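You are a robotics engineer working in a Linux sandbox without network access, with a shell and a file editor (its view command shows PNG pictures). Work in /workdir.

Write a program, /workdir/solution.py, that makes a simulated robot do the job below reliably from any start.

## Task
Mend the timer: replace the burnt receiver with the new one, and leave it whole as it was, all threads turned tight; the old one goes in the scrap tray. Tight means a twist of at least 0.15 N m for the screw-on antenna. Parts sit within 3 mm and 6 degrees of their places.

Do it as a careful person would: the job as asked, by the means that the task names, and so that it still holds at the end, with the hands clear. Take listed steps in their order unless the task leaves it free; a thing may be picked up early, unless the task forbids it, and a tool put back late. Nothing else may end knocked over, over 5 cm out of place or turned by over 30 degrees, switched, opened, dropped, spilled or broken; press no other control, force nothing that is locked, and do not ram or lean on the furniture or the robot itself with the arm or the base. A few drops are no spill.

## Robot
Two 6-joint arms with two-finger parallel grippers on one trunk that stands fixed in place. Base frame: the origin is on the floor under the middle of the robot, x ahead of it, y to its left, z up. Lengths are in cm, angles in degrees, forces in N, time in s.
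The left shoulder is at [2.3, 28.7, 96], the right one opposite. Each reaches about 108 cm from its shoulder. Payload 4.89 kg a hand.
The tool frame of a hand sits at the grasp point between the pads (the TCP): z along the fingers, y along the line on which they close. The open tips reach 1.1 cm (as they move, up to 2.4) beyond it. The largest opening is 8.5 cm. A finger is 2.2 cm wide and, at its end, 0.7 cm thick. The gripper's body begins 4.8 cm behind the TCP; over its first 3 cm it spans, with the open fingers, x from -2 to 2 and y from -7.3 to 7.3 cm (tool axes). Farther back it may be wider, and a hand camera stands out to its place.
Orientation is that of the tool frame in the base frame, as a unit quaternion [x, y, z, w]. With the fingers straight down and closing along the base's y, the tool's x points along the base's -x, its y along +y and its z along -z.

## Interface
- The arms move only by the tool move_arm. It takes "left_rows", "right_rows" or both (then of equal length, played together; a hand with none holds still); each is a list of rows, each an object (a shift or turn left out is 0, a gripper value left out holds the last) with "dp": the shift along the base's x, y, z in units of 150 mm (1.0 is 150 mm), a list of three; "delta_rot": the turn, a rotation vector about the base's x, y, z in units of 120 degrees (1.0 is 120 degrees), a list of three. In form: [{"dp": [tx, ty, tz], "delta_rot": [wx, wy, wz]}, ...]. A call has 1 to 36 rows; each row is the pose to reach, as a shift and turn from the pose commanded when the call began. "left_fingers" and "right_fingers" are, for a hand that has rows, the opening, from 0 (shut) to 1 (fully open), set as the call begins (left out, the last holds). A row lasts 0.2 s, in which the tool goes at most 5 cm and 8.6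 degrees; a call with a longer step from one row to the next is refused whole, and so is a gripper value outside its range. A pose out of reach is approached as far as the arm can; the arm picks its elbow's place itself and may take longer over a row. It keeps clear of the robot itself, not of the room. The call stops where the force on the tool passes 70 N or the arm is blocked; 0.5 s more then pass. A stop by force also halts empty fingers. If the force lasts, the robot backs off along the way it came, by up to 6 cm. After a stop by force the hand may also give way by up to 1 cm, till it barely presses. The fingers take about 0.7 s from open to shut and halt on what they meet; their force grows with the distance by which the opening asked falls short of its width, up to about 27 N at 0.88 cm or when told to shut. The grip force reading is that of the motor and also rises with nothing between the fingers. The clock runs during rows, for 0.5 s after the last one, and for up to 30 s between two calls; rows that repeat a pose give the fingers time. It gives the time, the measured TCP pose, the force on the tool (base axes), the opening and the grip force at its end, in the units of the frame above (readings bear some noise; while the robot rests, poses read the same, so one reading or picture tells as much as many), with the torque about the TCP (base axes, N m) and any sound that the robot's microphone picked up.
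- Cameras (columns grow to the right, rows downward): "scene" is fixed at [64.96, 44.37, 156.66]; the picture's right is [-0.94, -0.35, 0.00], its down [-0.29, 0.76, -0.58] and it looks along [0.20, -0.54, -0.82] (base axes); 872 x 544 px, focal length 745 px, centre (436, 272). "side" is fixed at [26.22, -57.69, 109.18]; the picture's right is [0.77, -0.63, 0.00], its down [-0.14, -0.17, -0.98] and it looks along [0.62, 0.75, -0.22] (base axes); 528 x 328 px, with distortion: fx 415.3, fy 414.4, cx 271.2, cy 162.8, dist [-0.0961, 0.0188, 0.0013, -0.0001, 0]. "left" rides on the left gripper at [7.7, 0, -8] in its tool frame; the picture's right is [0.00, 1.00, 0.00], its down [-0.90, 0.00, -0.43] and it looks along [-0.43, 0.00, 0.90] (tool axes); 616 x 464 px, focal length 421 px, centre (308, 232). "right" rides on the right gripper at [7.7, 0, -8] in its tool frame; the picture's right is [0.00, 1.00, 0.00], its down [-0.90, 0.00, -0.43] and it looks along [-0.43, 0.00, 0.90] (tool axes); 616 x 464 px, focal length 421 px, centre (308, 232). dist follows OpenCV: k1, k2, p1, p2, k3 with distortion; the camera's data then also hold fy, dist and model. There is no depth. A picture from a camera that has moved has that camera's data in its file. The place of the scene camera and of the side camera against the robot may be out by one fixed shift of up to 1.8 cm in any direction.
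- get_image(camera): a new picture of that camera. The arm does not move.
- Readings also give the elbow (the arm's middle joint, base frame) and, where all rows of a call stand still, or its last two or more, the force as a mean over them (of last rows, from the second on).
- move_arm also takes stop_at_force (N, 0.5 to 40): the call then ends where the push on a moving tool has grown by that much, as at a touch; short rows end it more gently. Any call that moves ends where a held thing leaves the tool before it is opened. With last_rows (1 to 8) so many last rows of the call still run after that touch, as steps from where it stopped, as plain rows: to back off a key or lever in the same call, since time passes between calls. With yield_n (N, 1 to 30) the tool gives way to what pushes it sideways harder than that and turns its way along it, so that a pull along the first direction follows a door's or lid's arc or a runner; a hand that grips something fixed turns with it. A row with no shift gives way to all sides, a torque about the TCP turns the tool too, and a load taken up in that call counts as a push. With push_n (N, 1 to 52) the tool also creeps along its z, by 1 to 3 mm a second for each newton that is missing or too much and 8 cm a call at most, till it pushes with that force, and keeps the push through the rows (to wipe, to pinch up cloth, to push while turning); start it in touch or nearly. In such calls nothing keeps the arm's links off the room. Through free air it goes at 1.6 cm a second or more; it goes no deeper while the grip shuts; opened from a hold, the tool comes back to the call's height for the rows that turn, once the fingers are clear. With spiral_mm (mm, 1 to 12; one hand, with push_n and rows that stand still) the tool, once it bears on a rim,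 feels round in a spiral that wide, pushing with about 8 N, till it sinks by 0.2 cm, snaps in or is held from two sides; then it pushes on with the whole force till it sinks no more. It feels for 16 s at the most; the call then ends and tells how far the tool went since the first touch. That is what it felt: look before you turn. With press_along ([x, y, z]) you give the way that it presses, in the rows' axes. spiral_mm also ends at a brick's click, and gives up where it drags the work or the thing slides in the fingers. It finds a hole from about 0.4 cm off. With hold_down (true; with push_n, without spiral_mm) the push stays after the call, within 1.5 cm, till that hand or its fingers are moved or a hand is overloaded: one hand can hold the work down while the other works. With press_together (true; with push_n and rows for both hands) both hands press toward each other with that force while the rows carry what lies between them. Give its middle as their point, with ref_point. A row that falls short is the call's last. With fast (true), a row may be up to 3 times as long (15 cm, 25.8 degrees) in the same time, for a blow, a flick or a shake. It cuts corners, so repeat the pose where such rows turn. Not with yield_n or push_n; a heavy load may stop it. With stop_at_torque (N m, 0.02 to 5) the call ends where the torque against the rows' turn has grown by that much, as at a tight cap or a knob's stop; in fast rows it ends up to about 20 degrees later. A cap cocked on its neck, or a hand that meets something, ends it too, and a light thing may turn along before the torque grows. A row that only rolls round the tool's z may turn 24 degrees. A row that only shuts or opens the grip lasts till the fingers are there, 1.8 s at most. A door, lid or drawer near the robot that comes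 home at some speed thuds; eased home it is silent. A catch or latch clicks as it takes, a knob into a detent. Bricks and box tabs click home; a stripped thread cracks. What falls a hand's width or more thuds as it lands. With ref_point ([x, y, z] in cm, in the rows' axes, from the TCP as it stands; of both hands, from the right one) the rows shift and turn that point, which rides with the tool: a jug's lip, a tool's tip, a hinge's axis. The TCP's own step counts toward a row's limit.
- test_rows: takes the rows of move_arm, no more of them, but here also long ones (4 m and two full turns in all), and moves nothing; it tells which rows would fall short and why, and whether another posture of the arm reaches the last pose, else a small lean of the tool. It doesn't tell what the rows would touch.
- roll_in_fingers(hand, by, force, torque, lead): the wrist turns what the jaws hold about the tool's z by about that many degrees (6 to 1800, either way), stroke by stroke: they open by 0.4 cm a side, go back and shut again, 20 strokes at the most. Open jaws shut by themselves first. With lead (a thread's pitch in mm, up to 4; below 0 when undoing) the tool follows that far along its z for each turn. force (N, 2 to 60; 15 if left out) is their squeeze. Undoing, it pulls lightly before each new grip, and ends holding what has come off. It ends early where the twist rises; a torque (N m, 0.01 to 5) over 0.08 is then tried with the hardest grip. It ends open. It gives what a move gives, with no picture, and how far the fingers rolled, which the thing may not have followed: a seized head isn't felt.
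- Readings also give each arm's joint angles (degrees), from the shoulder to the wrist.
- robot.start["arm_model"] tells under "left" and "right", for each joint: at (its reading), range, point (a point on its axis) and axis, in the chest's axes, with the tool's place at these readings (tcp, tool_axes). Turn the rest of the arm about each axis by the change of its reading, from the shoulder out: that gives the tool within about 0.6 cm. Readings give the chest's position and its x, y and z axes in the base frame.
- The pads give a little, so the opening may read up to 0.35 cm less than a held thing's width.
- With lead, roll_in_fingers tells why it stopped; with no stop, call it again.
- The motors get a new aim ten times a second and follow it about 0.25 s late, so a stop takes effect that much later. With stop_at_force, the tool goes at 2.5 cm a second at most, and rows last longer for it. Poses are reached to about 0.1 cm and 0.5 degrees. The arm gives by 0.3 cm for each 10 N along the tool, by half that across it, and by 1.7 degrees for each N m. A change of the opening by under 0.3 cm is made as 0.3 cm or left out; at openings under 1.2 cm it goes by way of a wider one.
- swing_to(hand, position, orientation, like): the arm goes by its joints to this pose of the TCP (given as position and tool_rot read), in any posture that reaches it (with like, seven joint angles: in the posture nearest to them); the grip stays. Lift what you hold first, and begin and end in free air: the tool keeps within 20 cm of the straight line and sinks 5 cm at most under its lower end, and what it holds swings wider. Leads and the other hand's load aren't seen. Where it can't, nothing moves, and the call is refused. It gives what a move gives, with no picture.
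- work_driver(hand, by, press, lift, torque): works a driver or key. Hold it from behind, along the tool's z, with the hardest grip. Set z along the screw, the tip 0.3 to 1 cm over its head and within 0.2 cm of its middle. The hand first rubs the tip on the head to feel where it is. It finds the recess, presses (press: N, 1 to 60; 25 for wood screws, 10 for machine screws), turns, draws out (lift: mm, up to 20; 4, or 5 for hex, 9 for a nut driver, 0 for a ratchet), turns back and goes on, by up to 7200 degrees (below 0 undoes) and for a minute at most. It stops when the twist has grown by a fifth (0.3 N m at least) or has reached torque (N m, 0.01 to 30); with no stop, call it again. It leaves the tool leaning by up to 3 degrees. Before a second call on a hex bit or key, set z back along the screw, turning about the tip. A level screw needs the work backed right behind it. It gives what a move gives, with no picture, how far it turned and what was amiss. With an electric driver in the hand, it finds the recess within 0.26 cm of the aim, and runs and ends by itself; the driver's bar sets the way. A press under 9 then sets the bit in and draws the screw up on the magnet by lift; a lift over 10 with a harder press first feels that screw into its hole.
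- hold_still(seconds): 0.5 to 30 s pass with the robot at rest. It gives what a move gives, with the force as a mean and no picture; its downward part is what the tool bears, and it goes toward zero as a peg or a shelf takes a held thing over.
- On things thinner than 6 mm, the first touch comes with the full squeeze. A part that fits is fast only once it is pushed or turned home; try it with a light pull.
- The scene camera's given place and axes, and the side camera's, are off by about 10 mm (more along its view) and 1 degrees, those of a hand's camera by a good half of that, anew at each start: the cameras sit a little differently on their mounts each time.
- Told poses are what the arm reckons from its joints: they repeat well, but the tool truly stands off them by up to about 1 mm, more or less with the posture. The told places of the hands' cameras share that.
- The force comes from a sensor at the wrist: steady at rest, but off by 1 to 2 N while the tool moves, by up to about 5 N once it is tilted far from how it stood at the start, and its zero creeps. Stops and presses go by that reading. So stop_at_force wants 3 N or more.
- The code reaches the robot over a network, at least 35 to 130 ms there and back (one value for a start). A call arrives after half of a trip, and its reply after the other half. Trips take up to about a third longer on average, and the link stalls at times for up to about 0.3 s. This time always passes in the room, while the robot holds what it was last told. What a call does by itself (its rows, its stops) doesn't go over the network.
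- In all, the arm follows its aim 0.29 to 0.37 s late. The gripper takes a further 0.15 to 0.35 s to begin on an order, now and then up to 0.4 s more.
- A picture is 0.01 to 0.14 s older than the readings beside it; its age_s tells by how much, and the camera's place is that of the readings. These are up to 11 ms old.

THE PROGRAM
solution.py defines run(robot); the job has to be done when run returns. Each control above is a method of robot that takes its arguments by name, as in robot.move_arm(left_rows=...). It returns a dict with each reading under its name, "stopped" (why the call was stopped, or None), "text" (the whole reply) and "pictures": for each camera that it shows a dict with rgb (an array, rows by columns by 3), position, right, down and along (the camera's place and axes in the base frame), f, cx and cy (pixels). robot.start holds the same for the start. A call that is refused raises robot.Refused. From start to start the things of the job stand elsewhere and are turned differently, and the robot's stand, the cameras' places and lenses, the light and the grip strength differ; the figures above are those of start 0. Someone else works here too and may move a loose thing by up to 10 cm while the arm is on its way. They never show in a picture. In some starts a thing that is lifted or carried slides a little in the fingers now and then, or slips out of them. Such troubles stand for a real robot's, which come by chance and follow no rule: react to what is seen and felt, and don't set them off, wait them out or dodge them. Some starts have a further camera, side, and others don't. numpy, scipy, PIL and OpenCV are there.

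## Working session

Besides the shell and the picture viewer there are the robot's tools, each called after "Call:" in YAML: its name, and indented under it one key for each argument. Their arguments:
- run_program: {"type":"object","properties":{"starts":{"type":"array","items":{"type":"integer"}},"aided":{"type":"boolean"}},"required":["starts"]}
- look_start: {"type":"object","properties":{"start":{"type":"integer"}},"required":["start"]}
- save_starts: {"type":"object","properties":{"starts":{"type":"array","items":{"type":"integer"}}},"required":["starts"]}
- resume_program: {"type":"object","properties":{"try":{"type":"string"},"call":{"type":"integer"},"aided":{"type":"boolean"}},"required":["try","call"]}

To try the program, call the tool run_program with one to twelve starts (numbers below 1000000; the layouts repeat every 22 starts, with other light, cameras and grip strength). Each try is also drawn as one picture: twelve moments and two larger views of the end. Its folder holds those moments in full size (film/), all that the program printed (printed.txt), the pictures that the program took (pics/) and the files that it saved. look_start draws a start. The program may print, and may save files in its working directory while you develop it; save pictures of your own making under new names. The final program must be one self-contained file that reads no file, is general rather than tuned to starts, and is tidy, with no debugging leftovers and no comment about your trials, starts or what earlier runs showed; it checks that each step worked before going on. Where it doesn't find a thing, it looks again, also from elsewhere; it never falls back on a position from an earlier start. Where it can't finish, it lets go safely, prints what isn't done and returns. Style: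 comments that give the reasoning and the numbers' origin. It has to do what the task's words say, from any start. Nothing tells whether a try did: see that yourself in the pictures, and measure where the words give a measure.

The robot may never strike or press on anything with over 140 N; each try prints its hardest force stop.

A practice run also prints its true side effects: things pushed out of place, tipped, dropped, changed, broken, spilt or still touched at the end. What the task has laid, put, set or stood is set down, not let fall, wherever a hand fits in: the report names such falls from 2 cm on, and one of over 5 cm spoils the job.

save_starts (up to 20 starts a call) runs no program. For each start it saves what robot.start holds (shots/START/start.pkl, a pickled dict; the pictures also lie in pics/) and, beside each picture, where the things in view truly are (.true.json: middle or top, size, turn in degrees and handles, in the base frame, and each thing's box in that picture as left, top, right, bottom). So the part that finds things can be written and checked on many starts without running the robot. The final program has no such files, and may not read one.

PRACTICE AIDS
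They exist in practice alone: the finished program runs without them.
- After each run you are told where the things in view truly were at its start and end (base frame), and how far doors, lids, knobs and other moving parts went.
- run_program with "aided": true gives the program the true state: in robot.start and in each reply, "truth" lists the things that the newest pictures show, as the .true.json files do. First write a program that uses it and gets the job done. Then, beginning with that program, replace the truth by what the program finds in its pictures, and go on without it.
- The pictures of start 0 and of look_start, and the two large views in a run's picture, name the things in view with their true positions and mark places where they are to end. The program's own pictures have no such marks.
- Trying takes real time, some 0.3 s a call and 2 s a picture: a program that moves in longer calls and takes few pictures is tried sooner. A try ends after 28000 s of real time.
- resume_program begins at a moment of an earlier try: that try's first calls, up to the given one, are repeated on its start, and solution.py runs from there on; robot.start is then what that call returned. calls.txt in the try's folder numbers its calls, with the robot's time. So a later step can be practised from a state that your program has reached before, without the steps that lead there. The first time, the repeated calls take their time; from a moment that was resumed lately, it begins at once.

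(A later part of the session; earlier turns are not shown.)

```bash
cd /workdir/dev && sed -n 1,400p job.py
```

```text
# ---------------------------------------------------------------- room
def hand_boxes(opening):
    """Fingers, gripper body, wrist, camera and cable plug in the tool frame."""
    rest = [((-2, -7.3, -7.8), (2, 7.3, -4.8)), ((-4.2, -4.5, -24), (4.2, 4.5, -7.8)),
            ((4, -2, -12), (10, 2, -7.2)), ((-7, -2.5, -13), (-3, 2.5, -8.5))]
    return finger_boxes(opening) + [(np.array(low, float), np.array(high, float)) for low, high in rest]


def skin(low, high, gap=0.5):
    """Points on the top and the sides of a box."""
    x, y, z = np.meshgrid(*(np.linspace(a, b, 2 + int((b - a) / gap)) for a, b in zip(low, high)), indexing="ij")
    outer = np.ones(x.shape, bool)
    outer[1:-1, 1:-1, :-1] = False
    return np.c_[x[outer], y[outer], z[outer]]


TIMER_SKIN = np.concatenate([skin((-2.8, -7.9, 0), (2.8, 7.9, 2.1)), skin((-1.2, -10.2, 0), (1.2, 10.2, 0.5)),
                             skin((-0.3, -0.3, 2.1), (0.3, 0.3, STUD_TOP))])
# The good receivers count as wider than they are, so that no pad rubs along their edges.
GOOD_SKIN = skin(CARD.low - [0.45, 0, 0], CARD.high + [0.45, 0, 0])
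TRAY_SKIN = skin(TRAY.low, TRAY.high)
TRAY_SKIN[(np.abs(TRAY_SKIN[:, :2]) < TRAY.high[:2] - 0.55).all(1), 2] = TRAY_FLOOR


def near(a, b, within):
    """Whether two poses have their feet this close together and their axes within 8 degrees."""
    return np.linalg.norm((a - b)[:3, 3]) < within and a[:3, 2] @ b[:3, 2] > 0.99


def spun(places, stances=(np.eye(4),), step=30):
    """(cost, pose) for each stance at each (cost, place), turned every way."""
    return [(cost, place @ frame([0, 0, 0], turn(UP, yaw)) @ stance)
            for cost, place in places for stance in stances for yaw in range(0, 360, step)]


# ---------------------------------------------------------------- the job
class Job:
    def __init__(self, robot):
        self.robot = robot
        readings = dict(robot.start)
        self.arms = [Arm(robot, name, readings) for name in ("left", "right")]
        # An idle hand waits before its own shoulder, a little under its first height.
        self.homes = {arm: frame([arm.base[0] + 46, arm.base[1] * 0.8, arm.p[2] - 5], DOWN) for arm in self.arms}
        self.able = []                      # the arms that reach the timer and whose cameras are calibrated
        self.things = self.antenna, self.cover, self.burnt, self.card, self.holder, self.tray = things()
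        self.timer = self.map = self.slot = None

    table = property(lambda self: self.timer[2, 3])
    facing = property(lambda self: heading(self.timer[:3, 0]))

    def on_timer(self, arm, height, along=0.0):
        return (arm.timer if arm else self.timer) @ frame([0, along, height])

    def socket(self, arm=None):
        return self.on_timer(arm, SEAT_CARD, self.slot)

    def holding(self, thing):
        return next((arm for arm in self.arms if arm.held is thing), None)

    def standing(self, but=None):
        """The things whose places are known and that no hand holds."""
        return [thing for thing in self.things if thing.known and thing is not but and not self.holding(thing)]

    # ------------------------------------------------------------ getting about
    def over(self, arm, pose, extra=0.0):
        """The pose raised till hand and load pass 1.3 cm over the timer and all else."""
        top = max([self.table + STUD_TOP] + [apply(thing.pose, thing.shape.at)[:, 2].max() for thing in self.standing()])
        points = np.concatenate([corners(*box) for box in hand_boxes(0)]
                                + ([apply(arm.hold, arm.held.shape.at)] if arm.held else []))
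        return arm.leaned(raised(pose, max(0, top + 1.3 + extra - apply(pose, points)[:, 2].min())))

    def rise_clear(self, arm):
        if self.timer is not None and self.over(arm, arm.aim)[2, 3] > arm.aim_p[2] + 0.3:
            arm.go(self.over(arm, arm.aim), step=2.5, rest=0)

    def send_home(self, arm):
        if np.linalg.norm(arm.aim_p - self.homes[arm][:3, 3]) > 1:
            self.rise_clear(arm)
            arm.go(self.homes[arm], step=4, rest=0)

    def travel(self, arm, pose, opening=None):
        """Up, across and down to a pose, with the other arm out of the way."""
        for other in self.arms:
            if other is not arm:
                self.send_home(other)
        far = np.linalg.norm(pose[:2, 3] - arm.aim_p[:2]) > 1.5 or np.linalg.norm(rotvec(pose[:3, :3] @ arm.aim_R.T)) > 20
        if opening:
            self.rise_clear(arm)                         # there is no room to open the fingers among the receivers
        # A load that is swung round hangs lower on the way than at either end.
        swing = arm.held.shape.high[1] / 2 if arm.held and pose[:3, 2] @ arm.aim_R[:, 2] < 0.8 else 0
        via = [self.over(arm, end, swing) for end in (arm.aim, pose) if far]
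        via = [point for point, end in zip(via, (arm.aim, pose)) if point[2, 3] > end[2, 3] + 0.3]
        if not arm.go(*via, pose, step=2.5 if arm.held else 4, opening=opening):
            raise Astray(f"the {arm.name} arm was stopped on its way")

    def viewpoint(self, arm, target, yaw, tilt, distance):
        """The hand's pose for a picture of a point, with the point a little above the picture's middle."""
        R = tool(yaw, tilt)
        eye = target - R @ arm.mount[:3, :3] @ unit([0, -0.08, 1]) * distance
        return arm.leaned(frame(eye - R @ arm.mount[:3, 3], R), target, 1.0)

    def look(self, arm, target, yaw=0, tilt=0, distance=22):
        """A picture of a point, from farther off if the hand would come too near to something."""
        for extra in range(0, 21, 2):
            pose = self.viewpoint(arm, target, self.facing + yaw, tilt, distance + extra)
            if self.overlap(arm, pose, 8.5, self.obstacles()) < (-4 if arm.held else -1.5):
                break
        self.travel(arm, pose, None if arm.held else 8.5)
        return arm.picture()

    def nearest_arm(self, point):
        return max(self.able, key=lambda arm: arm.slack(frame(point + UP * 10, DOWN)))

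    # ------------------------------------------------------------ what is in the way
    def good_cards(self, arm=None):
        return [self.on_timer(arm, SEAT_CARD, y) for y in SLOTS if y != self.slot]

    def obstacles(self, but=None):
        points = [apply(self.timer, TIMER_SKIN)] + [apply(pose, GOOD_SKIN) for pose in self.good_cards()]
        points += [apply(thing.pose, TRAY_SKIN if thing is self.tray else skin(thing.shape.low, thing.shape.high))
                   for thing in self.standing(but)]
        return np.concatenate(points)

    def overlap(self, arm, pose, opening, obstacles):
        """How deep the hand at this pose would be in the table, the leaflet or an obstacle; below 0 it is clear."""
        boxes = np.array(hand_boxes(opening))
        points = apply(pose, np.where(corners([0, 0, 0], [1, 1, 1])[:, None], boxes[:, 1], boxes[:, 0]).reshape(-1, 3))
        wrist = arm.wrist_joints(pose)                   # the wrist's housings are about 6 cm in radius
        depths = [self.table - points[:, 2].min(), self.table + 6 - wrist[:, 2].min()]
        if self.map:
            depths += [self.map.into_leaflet(points).max(), self.map.into_leaflet(wrist).max() + 6]
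        close = apply(np.linalg.inv(pose), obstacles)
        close = close[(np.abs(close - [1.5, 0, -10]) < [13, 12, 17]).all(1)][:, None]
        if len(close):
            depths.append(np.minimum(close - boxes[:, 0], boxes[:, 1] - close).min(2).max())
        return max(depths)

    def hardship(self, arm, thing, pose, grip, obstacles, limit=np.inf):
        """A cost for coming in to a thing at this pose, holding it and lifting it; inf if it can't be done
        for less than the limit."""
        pose = pose @ grip.pose
        if pose[2, 2] > -0.5 or limit <= 0:
            return np.inf
        slack = min(arm.slack(pose), arm.slack(raised(pose, thing.rise)))
        twist = abs(arm.twist(pose[:3, 3], pose[:3, :3]))
        cost, overlap = 6 * max(0, 3 - slack) + 0.02 * twist, -0.1
        if slack < -0.3 or twist > 165 or cost >= limit:
            return np.inf
        for back, opening in ((0, grip.opening), (0, grip.width), (4, grip.opening)):
            overlap = max(overlap, self.overlap(arm, pose @ frame([0, 0, -back]), opening, obstacles))
            if overlap > 0.35 or cost + 25 * (overlap + 0.1) >= limit:
                return np.inf
        return cost + 25 * (overlap + 0.1)

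    def choose(self, arm, thing, grip, goals, obstacles, limit=np.inf):
        """The easiest (cost, pose) among the (cost, pose) goals for a thing held this way."""
        best = (np.inf, None)
        for extra, goal in sorted(goals, key=lambda option: option[0]):
            if extra < limit:
                cost = extra + self.hardship(arm, thing, goal, grip, obstacles, limit - extra)
                if cost < limit:
                    limit, best = cost, (cost, goal)
        return best

    def plan(self, thing, grips, goals):
        """The easiest (arm, grip, goal) for taking a thing from where it is, in hand or not, to one of the goals."""
        obstacles, limit, best = self.obstacles(thing), np.inf, (None, None, None)
        holder = self.holding(thing)
        for grip in grips:
            for arm in self.able:
                if holder:
                    cost = 0 if arm is holder and grip is arm.grip else np.inf
                else:
                    cost = grip.cost + self.hardship(arm, thing, thing.pose, grip, obstacles, limit - grip.cost)
                if cost < limit:
                    onward, goal = self.choose(arm, thing, grip, goals, obstacles, limit - cost)
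                    if goal is not None:
                        limit, best = cost + onward, (arm, grip, goal)
        return best

    def free_spots(self, thing, half_length, wanted, count=12, reserved=np.zeros((0, 3))):
        """(cost, pose) for bare places near the timer, parallel to it, with `wanted` cm round the thing's axis."""
        grid = np.stack(np.meshgrid(np.arange(-24, 4.0), np.arange(-28, 29.0), [0.0]), -1).reshape(-1, 3)
        axis = apply(self.timer, grid[:, None] + np.outer(np.linspace(-half_length, half_length, 5), [0, 1, 0]))
        taken = cKDTree(np.r_[self.obstacles(thing), reserved][:, :2])
        room = np.minimum(self.map.room(axis), taken.query(axis[..., :2])[0]).min(1)
        cost = 8 * np.maximum(0, wanted - room) + 0.3 * np.linalg.norm(grid, axis=1)
        cost[room < wanted - 3] = np.inf
        spots = []
        while len(spots) < count and np.isfinite(cost.min()):
            k = cost.argmin()
            spots.append((cost[k], self.timer @ frame(grid[k])))
            cost[np.linalg.norm(grid - grid[k], axis=1) < 3] = np.inf
        if not spots:
            raise Failed(f"there is no free place for the {thing.name}")
        return spots

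    # ------------------------------------------------------------ finding things
    def hiding(self, but, arm):
        """What may stand between a camera and the thing it looks at."""
        return ([(thing.shape, thing.pose) for thing in self.things if thing.known and thing is not but]
                + [(CARD, pose) for pose in self.good_cards(arm)])

    def clouds(self, thing):
        """The points of the known things that have this thing's colour."""
        if thing is self.card or thing is self.burnt:
            alike = [(CARD, pose) for pose in self.good_cards()]
        else:
            alike = []
        if thing in (self.antenna, self.burnt, self.holder):
            alike += [(other.shape, other.pose) for other in (self.antenna, self.burnt, self.holder)
                      if other.known and other is not thing]
        return [apply(pose, shape.middle + 1.1 * (shape.at - shape.middle)) for shape, pose in alike]

    def cover_guesses(self):
        """Where the cover may be: by the fixed cameras, then with the arms aside, then by the hands' cameras."""
        pictures = self.robot.start["pictures"]
        fixed = [name for name in ("scene", "side") if name in pictures]
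        for name in fixed:
            yield from spot_cover(View(pictures[name]))[:1]
        for arm in self.arms:
            self.send_home(arm)
        for name in fixed:
            yield from spot_cover(View(self.robot.get_image(camera=name)["pictures"][name]))[:2]
        for arm in self.arms:
            for yaw in (0, -40, 40):
                arm.go(frame(self.homes[arm][:3, 3] + UP * 5, tool(yaw, 15)))
                yield from spot_cover(arm.picture())[:2]
            self.send_home(arm)

    def survey(self, arm, sides):
        """Close pictures from all round, which calibrate this arm's camera, and wide ones of the table on the
        given sides (1 is left). Returns them, or none if they don't show the cover about where it was thought."""
        seat, views, sightings = self.on_timer(None, SEAT_COVER), [], []
        top = apply(seat, UP * 5.2)
        wide = [(apply(self.timer, [-4, 13 * side, 0]), 0, 0, 42) for side in sides]
        close = [(top, -65 * sides[0], 12, 22), (top, 0, 32, 21), (top, 45 * sides[0], 5, 24), (top, 0, 3, 23)]
        arm.mount, misfit = arm.told_mount, np.inf
        for target, yaw, tilt, distance in wide[:1] + close + wide[1:]:
            if sightings and distance < 40:
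                target = apply(seat, UP * 5.2)
            pose = self.viewpoint(arm, target, self.facing + yaw, tilt, distance)
            if arm.slack(pose) < 0.5 or pose[2, 2] > -0.65:
                continue
            if not views:
                # Until a hand's camera has confirmed the place, the hand stays above all that stands on the table.
                pose = arm.leaned(raised(pose, max(0, self.homes[arm][2, 3] - pose[2, 3])), target, 1.0)
            self.travel(arm, pose, 8.5)
            views.append(arm.picture())
            seen, share = sight_cover(views[-1], seat, 2.0 if sightings else 5.0)
            if share > 0.7:
                sightings.append((views[-1].hand, np.linalg.inv(views[-1].camera) @ seen))
                seat, misfit = calibrate(arm, sightings, seat)
            elif not sightings:
                return []
        if len(sightings) < 3 or misfit > 0.25:
            return []
        arm.timer = raised(seat, -SEAT_COVER)
        return views

    def find_timer(self):
        self.able = []
        for seat in self.cover_guesses():
            # The timer's x points to its back, away from the robot.
            if seat[:3, 0] @ seat[:3, 3] < 0:
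                seat = seat @ frame([0, 0, 0], turn(UP, 180))
            self.timer, views = raised(seat, -SEAT_COVER), []
            self.antenna.pose, self.antenna.known = self.on_timer(None, SEAT_ANTENNA), True
            arms = [arm for arm in self.arms if arm.slack(frame(seat[:3, 3] + UP * 8, DOWN)) > -6]
            for arm in arms:
                side = 1 if arm.name == "left" else -1
                seen = self.survey(arm, [side] if len(arms) == 2 else [side, -side])
                if seen:
                    views += seen
                    self.able.append(arm)
                    self.timer = arm.timer
            if self.able:
                break
            self.timer, self.antenna.known = None, False
        else:
            raise Failed("the timer was not found")
        self.cover.pose, self.cover.known = self.on_timer(None, SEAT_COVER), True
        self.antenna.pose = self.on_timer(None, SEAT_ANTENNA)
        self.map = TableMap(self.timer, views)
        for thing in (self.tray, self.holder):
            found = [thing.standing_at(view, spot, self.table) for view in views if view.camera[2, 3] > self.table + 30
                     for spot in thing.patches(view, self.table + 0.6, self.clouds(thing)) if self.on_table(spot)]
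            if found:
                thing.pose = best_of(found)[0]
                thing.known = max(share for share, _ in found) > 0.6

    def on_table(self, point):
        """Whether a point lies over this table and before the leaflet."""
        x, y, _ = apply(np.linalg.inv(self.timer), point)
        return -26 < x and abs(y) < 33 and self.map.into_leaflet(point) < 1.5

    def track(self, arm, thing, view, least=0.55):
        """Measure a thing anew where it was last seen. A receiver is placed more exactly by what holds it."""
        if thing is self.burnt and near(thing.pose, self.socket(), 0.5):
            self.measure_board(arm, [view])
            thing.pose = self.socket(arm)
        elif thing is self.card and self.holder.known and near(thing.pose, raised(self.holder.pose, HOLDER_CARD), 0.5):
            thing.pose, thing.known = None, False
            self.track(arm, self.holder, view)
            thing.pose, thing.known = raised(self.holder.pose, HOLDER_CARD), True
        else:
            starts = [thing.pose, slide(thing.shape, view, thing.pose, 0.7, thing.blur, LEVEL[:2])[1]]
            # The two arms' heights differ by up to 0.2 cm.
            pose, share = max((fit(thing.shape, [view], start, [0.4, 0.4, 0.15, 0, 0, 4], (thing.blur + 1, 3, 2, 2),
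                                   self.hiding(thing, arm), LEVEL) for start in starts), key=lambda pair: pair[1])
            if share < least:
                thing.known = False
                raise Astray(f"the {thing.name} is not where it was")
            thing.pose = pose

    def need(self, thing):
        if thing is self.card and thing.pose is None:
            self.find_in_holder()
        if not thing.known:
            self.find(thing)

    def find_in_holder(self):
        holder = self.holder
        self.need(holder)
        arm = self.nearest_arm(holder.middle)
        view = self.look(arm, holder.middle + UP * 2, 25, 0, 20)
        self.track(arm, holder, view)
        # The holder is square: the card in it tells which way its slot runs.
        poses = [holder.pose @ frame([0, 0, 0], turn(UP, yaw)) for yaw in (0, 90)]
        shares = [fit(CARD, [view], raised(pose, HOLDER_CARD), [0.15, 0.15, 0.1, 2, 2, 2], (4, 3, 2))[1] for pose in poses]
        holder.pose = poses[int(np.argmax(shares))]
        self.card.pose, self.card.known = raised(holder.pose, HOLDER_CARD), max(shares) > 0.5

    def leads(self, thing):
        """Points where wide views show a thing's colour, from where it was last seen outward."""
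        last = self.timer[:3, 3] if thing.pose is None else np.r_[thing.middle[:2], self.table]
        away = lambda point: np.linalg.norm((point - last)[:2])
        tried = []
        for place in [last] + sorted((apply(self.timer, [x, y, 0]) for x in (-11, 2) for y in (-20, 0, 20)), key=away):
            view = self.look(self.nearest_arm(place), place, 0, -12, 33)
            spots = sorted(filter(self.on_table, thing.patches(view, self.table + 1.5, self.clouds(thing))), key=away)
            for spot in spots[:4] + [last + UP * 1.5]:
                if all(np.linalg.norm(spot - other) > 2.5 for other in tried):
                    tried.append(spot)
                    yield spot

    def inspect(self, thing, spot):
        """(share, pose) from close views of a spot. Tray and holder stay upright; all else may have tumbled."""
        arm = self.nearest_arm(spot)
        look = lambda yaw, tilt: self.look(arm, spot + UP, yaw, tilt, 20 + thing.shape.high[1])
        if not thing.grips:
            view = look(30, -5)
            spot = min(thing.patches(view, self.table + 0.6, self.clouds(thing)) or [spot], key=lambda p: np.linalg.norm(p - spot))
            return thing.standing_at(view, spot, self.table)
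        views = [look(50, 10), look(0, -20), look(-50, 10)]
        others = self.hiding(thing, arm) + [(SOCKETS, arm.timer)]
        share, pose = thing.lying_at(views, spot, arm.timer[2, 3], others, self.clouds(thing))
        if thing is self.cover:
            pose = which_way_up(views, pose, others)
        return share, pose

    def find(self, thing):
        """Follow the leads till one is plainly the thing, or else take the likeliest."""
        thing.known, found = False, [(0.0, None)]
        for lead in self.leads(thing):
            found.append(self.inspect(thing, lead))
            if found[-1][0] > 0.62:
                break
        if max(share for share, _ in found) < 0.52:
            raise Failed(f"the {thing.name} was not found")
        # Of the poses that look the same, the one turned least from before is meant; the antenna's y is kept level.
        poses = [best_of(found)[0] @ frame([0, 0, 0], turn(UP, spin)) for spin in range(0, 360, thing.period)]
        before = self.timer if thing.pose is None else thing.pose
        thing.pose = best_of((pose[2, 0] if thing is self.antenna else pose[:3, 0] @ before[:3, 0], pose) for pose in poses)[0]
        thing.known = True

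    def measure_board(self, arm, views):
        """The sockets give the timer's place more exactly than the cover, which has 1 mm of play."""
        pose, share = fit(SOCKETS, views, arm.timer, [0.2, 0.2, 0.04, 0, 0, 0.5], (5, 3, 2, 2), self.hiding(None, arm))
        if share > 0.4:
            arm.timer = pose

    def measure_hold(self, arm):
        """See how the held thing sits. Between flat pads it can only move in their plane, and it slides mostly
        downward; the camera sees that plane edge-on, so the other ways are given little freedom."""
        thing, view = arm.held, arm.picture()
        shape = COVER if thing is self.cover else thing.shape
        y = view.hand[:3, 1]
        level = unit(np.cross(y, UP))
        axes = np.c_[level, y, np.cross(level, y)]
        tries = []
        for drop in (0, 0.35, 0.7, -0.35):
            pose, share = fit(shape, [view], frame(axes[:, 2] * -drop) @ view.hand @ arm.hold,
                              [0.08, 0.04, 0.25, 0.4, 1.2, 0.4], (6, 4, 2, 2), axes=axes)
            tries.append((share - 0.1 * abs(drop), pose))
        if max(share for share, _ in tries) > 0.3:
            thing.pose = best_of(tries)[0]
            arm.hold = np.linalg.inv(view.hand) @ thing.pose
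```

```bash
cd /workdir/dev && sed -n 400,770p job.py
```

```text
            arm.hold = np.linalg.inv(view.hand) @ thing.pose
        return view

    # ------------------------------------------------------------ taking and putting
    def pick(self, arm, thing, grip):
        """Close in on a thing in three stages, measuring it anew at each, and grip it."""
        back = lambda by: thing.pose @ grip.pose @ frame([0, 0, -by])
        clear = 3.6 if grip.opening < 4 else thing.shape.high[2] + 1.5
        self.travel(arm, self.over(arm, back(clear)), grip.opening)
        self.track(arm, thing, arm.picture())
        if arm.aim_p[2] > back(clear)[2, 3] + 1.5:
            arm.go(arm.leaned(back(clear)), step=2)
            self.track(arm, thing, arm.picture())
        try:
            arm.steer(back(0), step=0.8, stop_at_force=5)
            self.track(arm, thing, arm.picture(), 0.45)
            off = np.linalg.norm(back(0)[:3, 3] - arm.p)
            if off > 0.6:
                raise Astray(f"the fingers did not get round the {thing.name}")
            if off > 0.12:
                arm.steer(back(0), step=0.3, stop_at_force=5)
            if abs(arm.fingers(0) - grip.width + 0.15) > 0.4:
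                arm.fingers(grip.opening)
                raise Astray(f"the fingers did not shut on the {thing.name}")
        except Astray:
            thing.known = False
            self.withdraw(arm, clear)
            raise
        self.take(arm, thing, grip)

    def take(self, arm, thing, grip):
        """Note what the shut fingers hold; they have squared it up between them."""
        hold = np.linalg.inv(arm.pose) @ thing.pose
        skew = np.cross(hold[:3, :3] @ grip.pose[:3, 1], [0, 1, 0])
        middle = apply(hold, thing.shape.middle)
        arm.hold = frame(middle * [1, 0, 1], Rotation.from_rotvec(skew).as_matrix()) @ frame(-middle) @ hold
        arm.held, arm.grip, arm.held_width = thing, grip, arm.width

    def withdraw(self, arm, by):
        arm.go(arm.leaned(arm.aim @ frame([0, 0, -by]), slack=0.3), step=1.5)

    def lift(self, arm, by, limit):
        """Straight up, but never pulling harder than `limit` N."""
        return arm.go(arm.leaned(raised(arm.aim, by), slack=0.05), step=0.5, rest=0, stop_at_force=limit)

    def fetch(self, thing, grips, goals):
        """Get a thing in hand with one of the grips, such that it can go to one of the goals; returns arm and goal.

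        Where no grip suits both the way it lies and a goal, it is laid down another way first, and perhaps twice.
        """
        for _ in range(5):
            if not self.holding(thing):
                self.need(thing)
            usable, places = grips, goals
            for _ in range(4):
                arm, grip, place = self.plan(thing, usable, places)
                if arm:
                    break
                usable, places = thing.grips, self.rests(thing, usable, places)
            else:
                break
            if not arm.held:
                self.pick(arm, thing, grip)
                if not self.lift(arm, thing.rise, thing.pull):
                    self.release(arm)
                    thing.known = False
                    raise Astray(f"the {thing.name} is stuck")
            if places is goals:
                return arm, place
            self.put(arm, places)
        raise Failed(f"no hand can bring the {thing.name} to its place")

    def places(self, thing):
        """(cost, pose) for all the ways to set a thing down on the bare table."""
        if thing is self.cover:
            return (spun(self.free_spots(thing, 5.5, 6.5, 4), thing.stances[:1], 180)
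                    + spun(self.free_spots(thing, 0, 7, 3), thing.stances[1:], 45))
        return spun(self.free_spots(thing, 0, 8, 3), thing.stances, 45)

    def rests(self, thing, grips, goals):
        """Those of its places from which one of the grips takes a thing on to a goal, at the cost of both."""
        obstacles = self.obstacles(thing)
        ways = sorted(((grip.cost + self.choose(arm, thing, grip, goals, obstacles)[0], arm, grip)
                       for grip in grips for arm in self.able), key=lambda way: way[0])
        rests = []
        for cost, pose in self.places(thing):
            least = np.inf
            for onward, arm, grip in ways:
                if onward < least:
                    least = min(least, onward + self.hardship(arm, thing, pose, grip, obstacles, least - onward))
            rests.append((cost + least, pose))
        return rests

    def release(self, arm):
        thing = arm.held
        arm.let_go(arm.grip.opening)
        self.withdraw(arm, thing.shape.high[2] + 1.5)

    def lower(self, arm, goal):
        """Lower the held thing till it bears on its place. False, and up again, if it bears too high."""
        aim = lambda: goal @ np.linalg.inv(arm.hold)
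        self.travel(arm, arm.leaned(raised(aim(), 5.5)))
        self.measure_hold(arm)
        arm.go(raised(aim(), -1.2), step=0.5, rest=0, stop_at_force=3.5)
        if arm.p[2] - aim()[2, 3] > 0.7:
            self.lift(arm, 2, 10)
            return False
        arm.held.pose = goal
        return True

    def put(self, arm, spots):
        """Set the held thing down on the best of the spots that proves free, and see that it stays."""
        thing = arm.held
        for _ in range(4):
            spot = self.choose(arm, thing, arm.grip, spots, self.obstacles(thing))[1]
            if spot is None:
                break
            if self.lower(arm, spot):
                self.release(arm)
                self.track(arm, thing, arm.picture())
                return
            spots = [other for other in spots if np.linalg.norm((other[1] - spot)[:3, 3]) > 6]
        raise Failed(f"there is no free place for the {thing.name}")

    # ------------------------------------------------------------ the thread
    def grip_antenna(self, arm, twist):
        """A fresh grip on the mounted antenna, upright and on the stud's axis, with the last joint at `twist`."""
        place = apply(self.on_timer(arm, SEAT_ANTENNA), ANTENNA_GRIP.pose[:3, 3])
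        arm.let_go(4.2)
        arm.roll(twist - arm.twist(arm.aim_p, arm.aim_R), by=place - arm.aim_p)
        if abs(arm.fingers(0) - ANTENNA_GRIP.width) > 0.5:
            arm.fingers(ANTENNA_GRIP.opening)
            self.withdraw(arm, 5)
            self.antenna.known = False
            raise Astray("the fingers did not shut on the antenna")

    def follows_pull(self, arm):
        """Pull by 0.3 cm, about 8 N if the thread holds. If it does, the pull is taken back."""
        before = arm.p[2]
        arm.shift(UP * 0.3)
        if arm.p[2] - before > 0.18:
            return True
        arm.shift(UP * -0.3, rest=0)
        return False

    def unscrew(self):
        """Ends with the antenna in hand. Its thread has about six turns of 1 mm; a stroke is 300 degrees."""
        antenna = self.antenna
        arm = max(self.able, key=lambda arm: arm.slack(self.on_timer(arm, SEAT_ANTENNA) @ ANTENNA_GRIP.pose))
        place = self.on_timer(arm, SEAT_ANTENNA) @ ANTENNA_GRIP.pose
        self.travel(arm, self.over(arm, place), ANTENNA_GRIP.opening)
        self.track(arm, antenna, arm.picture())
        if not arm.steer(place, step=0.8, stop_at_force=5):
            self.withdraw(arm, 5)
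            antenna.known = False
            raise Astray("the fingers did not get round the antenna")
        for _ in range(14):
            self.grip_antenna(arm, -150)
            arm.roll(300, by=UP * 0.08)
            height = arm.p[2]
            if self.follows_pull(arm):
                # The thread ends 0.5 cm over the seat.
                antenna.pose = frame([*arm.p[:2], arm.timer[2, 3] + SEAT_ANTENNA + 0.5 + arm.p[2] - height], arm.R @ DOWN)
                self.take(arm, antenna, ANTENNA_GRIP)
                if self.lift(arm, antenna.rise, antenna.pull):
                    return
        arm.let_go(ANTENNA_GRIP.opening)
        raise Failed("the antenna does not come off")

    def tighten(self, arm):
        """Strokes till the twist rises, then steps of 4 degrees (0.04 N m each) to well over the 0.15 N m asked."""
        for _ in range(14):
            self.grip_antenna(arm, 150)
            if arm.roll(-300, 15, UP * -0.08, stop_at_torque=0.12):
                continue
            if arm.twist(arm.p, arm.R) < -110:
                self.grip_antenna(arm, 0)
            twists = [0.0]
            while len(twists) < 14 and np.mean(twists[-2:]) < 0.3:     # a single reading is good to 0.05 N m
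                arm.roll(-4)
                twists.append(arm.read("moment")[2])
            if np.mean(twists[-2:]) > 0.24:
                return True
        return False

    # ------------------------------------------------------------ the steps
    def antenna_mounted(self):
        if self.holding(self.antenna):
            return False
        self.need(self.antenna)
        return near(self.antenna.pose, self.on_timer(None, SEAT_ANTENNA + 0.3), 0.7)

    def antenna_off(self):
        antenna, cover = self.antenna, self.cover
        # The cover needs the best place, so the antenna keeps off it.
        places, obstacles = self.free_spots(cover, 5.5, 6.5), self.obstacles(cover)
        _, best = min((self.choose(arm, cover, grip, places, obstacles) for arm in self.able for grip in COVER_GRIPS),
                      key=lambda option: option[0])
        if best is None:
            raise Failed("there is no free place for the cover")
        spots = spun(self.free_spots(antenna, 0, 6, reserved=apply(best, skin(COVER.low, COVER.high))), step=90)
        if self.antenna_mounted():
            self.unscrew()
        self.put(self.fetch(antenna, antenna.grips, spots)[0], spots)

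    def cover_off(self):
        spots = self.free_spots(self.cover, 5.5, 6.5)
        spots += [(cost + 30, pose @ frame([0, 0, 0], turn(UP, 180))) for cost, pose in spots]
        self.put(self.fetch(self.cover, self.cover.grips, spots)[0], spots)

    def see_board(self, arm):
        views = [self.look(arm, apply(arm.timer, UP * 3.5), yaw, tilt, 19) for yaw, tilt in ((20, -5), (0, 15))]
        self.measure_board(arm, views)
        return views

    def spot_burnt(self):
        """The burnt receiver is the one whose can is black instead of bright metal."""
        arm = self.nearest_arm(self.tray.middle if self.tray.known else self.timer[:3, 3])
        views = self.see_board(arm)
        top = corners((-0.9, -0.2, 3.8), (0.9, 0.2, 3.8), 4)
        shine = [np.median([sample(view.smooth, view.project(apply(self.on_timer(arm, SEAT_CARD, y), top))) for view in views])
                 for y in SLOTS]
        if min(shine) > 0.65 * np.median(shine):
            raise Astray("no receiver looks burnt")
        self.slot = SLOTS[int(np.argmin(shine))]
        self.burnt.pose, self.burnt.known = self.socket(arm), True

    def burnt_out(self):
        burnt, tray = self.burnt, self.tray
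        self.find(tray)
        floor = raised(tray.pose, TRAY_FLOOR)
        if not self.holding(burnt):
            self.need(burnt)
            if np.all(np.abs(apply(np.linalg.inv(floor), burnt.middle)) < [3.3, 4.1, 2]):
                return
        arm, goal = self.fetch(burnt, burnt.grips, spun([(0, floor)], [np.eye(4)] + burnt.stances))
        self.travel(arm, self.over(arm, goal @ np.linalg.inv(arm.hold)))
        self.track(arm, tray, arm.picture(), 0.4)
        if not self.lower(arm, raised(tray.pose, TRAY_FLOOR) @ np.linalg.inv(floor) @ goal):
            tray.known = False
            raise Astray("the burnt receiver did not reach the tray's floor")
        # Set on its tongue, the card tips over against the opening fingers.
        arm.let_go(max(2.6, arm.grip.opening))
        self.withdraw(arm, 6)
        burnt.known, burnt.pose = False, goal
        view = self.look(arm, tray.middle, 0, -15, 22)
        self.track(arm, tray, view)
        inside = view.project(apply(tray.pose, corners((-3.1, -3.9, 1), (3.1, 3.9, 1), 20)))
        # Even on edge the card hides 2.5 of these 48 cm2 of red.
        if np.mean(sample(tray.mask(view).astype(np.float32), inside)) > 0.96:
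            raise Astray("the burnt receiver is not in the tray")

    def new_in(self):
        card = self.card
        arm, goal = self.fetch(card, card.grips, spun([(0, self.socket())], step=180))
        flip = np.linalg.inv(self.socket()) @ goal
        aim = lambda: self.socket(arm) @ flip @ np.linalg.inv(arm.hold)
        self.travel(arm, self.over(arm, aim()))
        # The tongue meets the socket 0.7 cm over its seat.
        for height in (2.6, 1.1, 0.95):
            self.measure_board(arm, [self.measure_hold(arm)])
            arm.steer(raised(aim(), height), step=1, stop_at_force=5)
        arm.press(26, 3)
        snapped = "snap" in arm.readings.get("heard", "")
        if not snapped and arm.p[2] - aim()[2, 3] > 0.5:
            self.lift(arm, 2, 12)
            raise Astray("the new receiver did not find its socket")
        self.release(arm)
        card.pose = self.socket(arm) @ flip
        views = self.see_board(arm)
        fits = [fit(CARD, views, pose, [0.1, 0.1, 0.3, 2, 2, 1], (6, 4, 2, 2), self.hiding(card, arm)[:-3])
                for pose in [card.pose] + self.good_cards(arm)]
        card.pose, share = fits[0]
        proud = card.pose[2, 3] - np.median([pose[2, 3] for pose, _ in fits[1:]])
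        card.known = share > 0.45
        if not card.known or proud > (0.25 if snapped else 0.08):
            raise Astray("the new receiver is not home")

    def cover_on(self):
        cover = self.cover
        # It is alike at both ends, but goes back the way round it was where that can be done.
        flips = [(30 * k, frame([0, 0, 0], turn(UP, 180 * k))) for k in (0, 1)]
        arm, goal = self.fetch(cover, COVER_GRIPS, [(cost, self.on_timer(None, SEAT_COVER) @ flip) for cost, flip in flips])
        seat = arm.timer @ np.linalg.inv(self.timer) @ goal
        aim = lambda: seat @ np.linalg.inv(arm.hold)
        self.travel(arm, arm.leaned(raised(aim(), cover.rise + 0.4), slack=0.05))
        self.measure_hold(arm)
        arm.steer(arm.leaned(raised(aim(), cover.rise - 0.3), slack=0.05), step=0.5)
        # Rim and stud both engage in the last 0.8 cm.
        if arm.steer(raised(aim(), 1.5), step=0.6, stop_at_force=5):
            self.measure_hold(arm)
            arm.steer(raised(aim(), 1.2), step=0.3, stop_at_force=5)
            arm.shift(UP * -1.7, step=0.3, stop_at_force=8)
            if arm.p[2] - aim()[2, 3] > 0.25:
                arm.press(10, 3)
        if arm.p[2] - aim()[2, 3] > 0.25:
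            self.lift(arm, cover.rise - arm.p[2] + aim()[2, 3], cover.pull)
            raise Astray("the cover did not go down")
        self.release(arm)
        cover.pose, share = sight_cover(self.look(arm, apply(seat, UP * 5.2), 0, 3, 23), seat, 1.0)
        cover.known = share > 0.6
        ends = corners(COVER.low, COVER.high)
        if not cover.known or np.abs(apply(cover.pose, ends) - apply(seat, ends)).max() > 0.35:
            raise Astray("the cover is not seated")

    def antenna_on(self):
        antenna = self.antenna
        if self.antenna_mounted():
            self.unscrew()
        arm, goal = self.fetch(antenna, ANTENNA_GRIPS, spun([(0, self.on_timer(None, SEAT_ANTENNA))], step=45))
        seat = frame(self.on_timer(arm, SEAT_ANTENNA)[:3, 3], goal[:3, :3])
        aim = lambda: seat @ np.linalg.inv(arm.hold)
        self.travel(arm, arm.leaned(raised(aim(), 2.2), slack=0.1))
        self.measure_hold(arm)
        arm.steer(arm.leaned(raised(aim(), 1.3), slack=0.05), step=0.5, stop_at_force=5)
        arm.steer(raised(aim(), 0.2), step=0.2, stop_at_force=4)
        arm.press(10, 5)
        arm.shift(UP * 0.1, rest=0)
        arm.roll(-60, 15, stop_at_torque=0.12)
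        if self.follows_pull(arm):
            self.lift(arm, antenna.rise, antenna.pull)
            raise Astray("the antenna's thread did not catch")
        arm.let_go(4.2)
        arm.go(frame(arm.aim_p, tool(heading(-arm.aim_R[:, 0]))), rest=0)
        tight = self.tighten(arm)
        arm.let_go(ANTENNA_GRIP.opening)
        self.withdraw(arm, 5)
        views = [self.look(arm, apply(seat, UP * 2), yaw, 25, 20) for yaw in (25, -25)]
        antenna.pose, share = fit(ANTENNA, views, seat, [0.1, 0.1, 0.4, 2, 2, 0], (8, 5, 3, 2, 2))
        antenna.known = share > 0.5
        if not (tight and antenna.known and antenna.pose[2, 3] - seat[2, 3] < 0.2):
            raise Astray("the antenna is not tight on its seat")

    def persist(self, step):
        """Each step begins from wherever its things now are, so after a mishap it is simply begun anew."""
        for _ in range(6):
            try:
                return step()
            except Astray as mishap:
                print(f"Again, since {mishap}.")
                last = mishap
        raise Failed(str(last))

    def leave(self):
        """Put down what is still in hand, and take the hands clear."""
        for arm in self.arms:
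            thing = arm.held
            try:
                if thing:
                    self.put(arm, self.places(thing))
            except (Astray, Failed) as why:
                print(f"While putting down the {thing.name}: {why}.")
            if not arm.held:
                self.send_home(arm)


def run(robot):
    job = Job(robot)
    steps = [(job.find_timer, "finding the timer"), (job.antenna_off, "unscrewing the antenna"),
             (job.cover_off, "lifting off the cover"), (job.spot_burnt, "telling which receiver is burnt"),
             (job.burnt_out, "scrapping the burnt receiver"), (job.new_in, "plugging in the new receiver"),
             (job.cover_on, "putting the cover back"), (job.antenna_on, "screwing the antenna tight")]
    try:
        while steps:
            job.persist(steps[0][0])
            steps.pop(0)
        print("The timer is mended.")
    except (Failed, robot.Refused) as why:
        print(f"Stopped, since {why}. Not done: {', '.join(name for _, name in steps)}.")
    job.leave()
```

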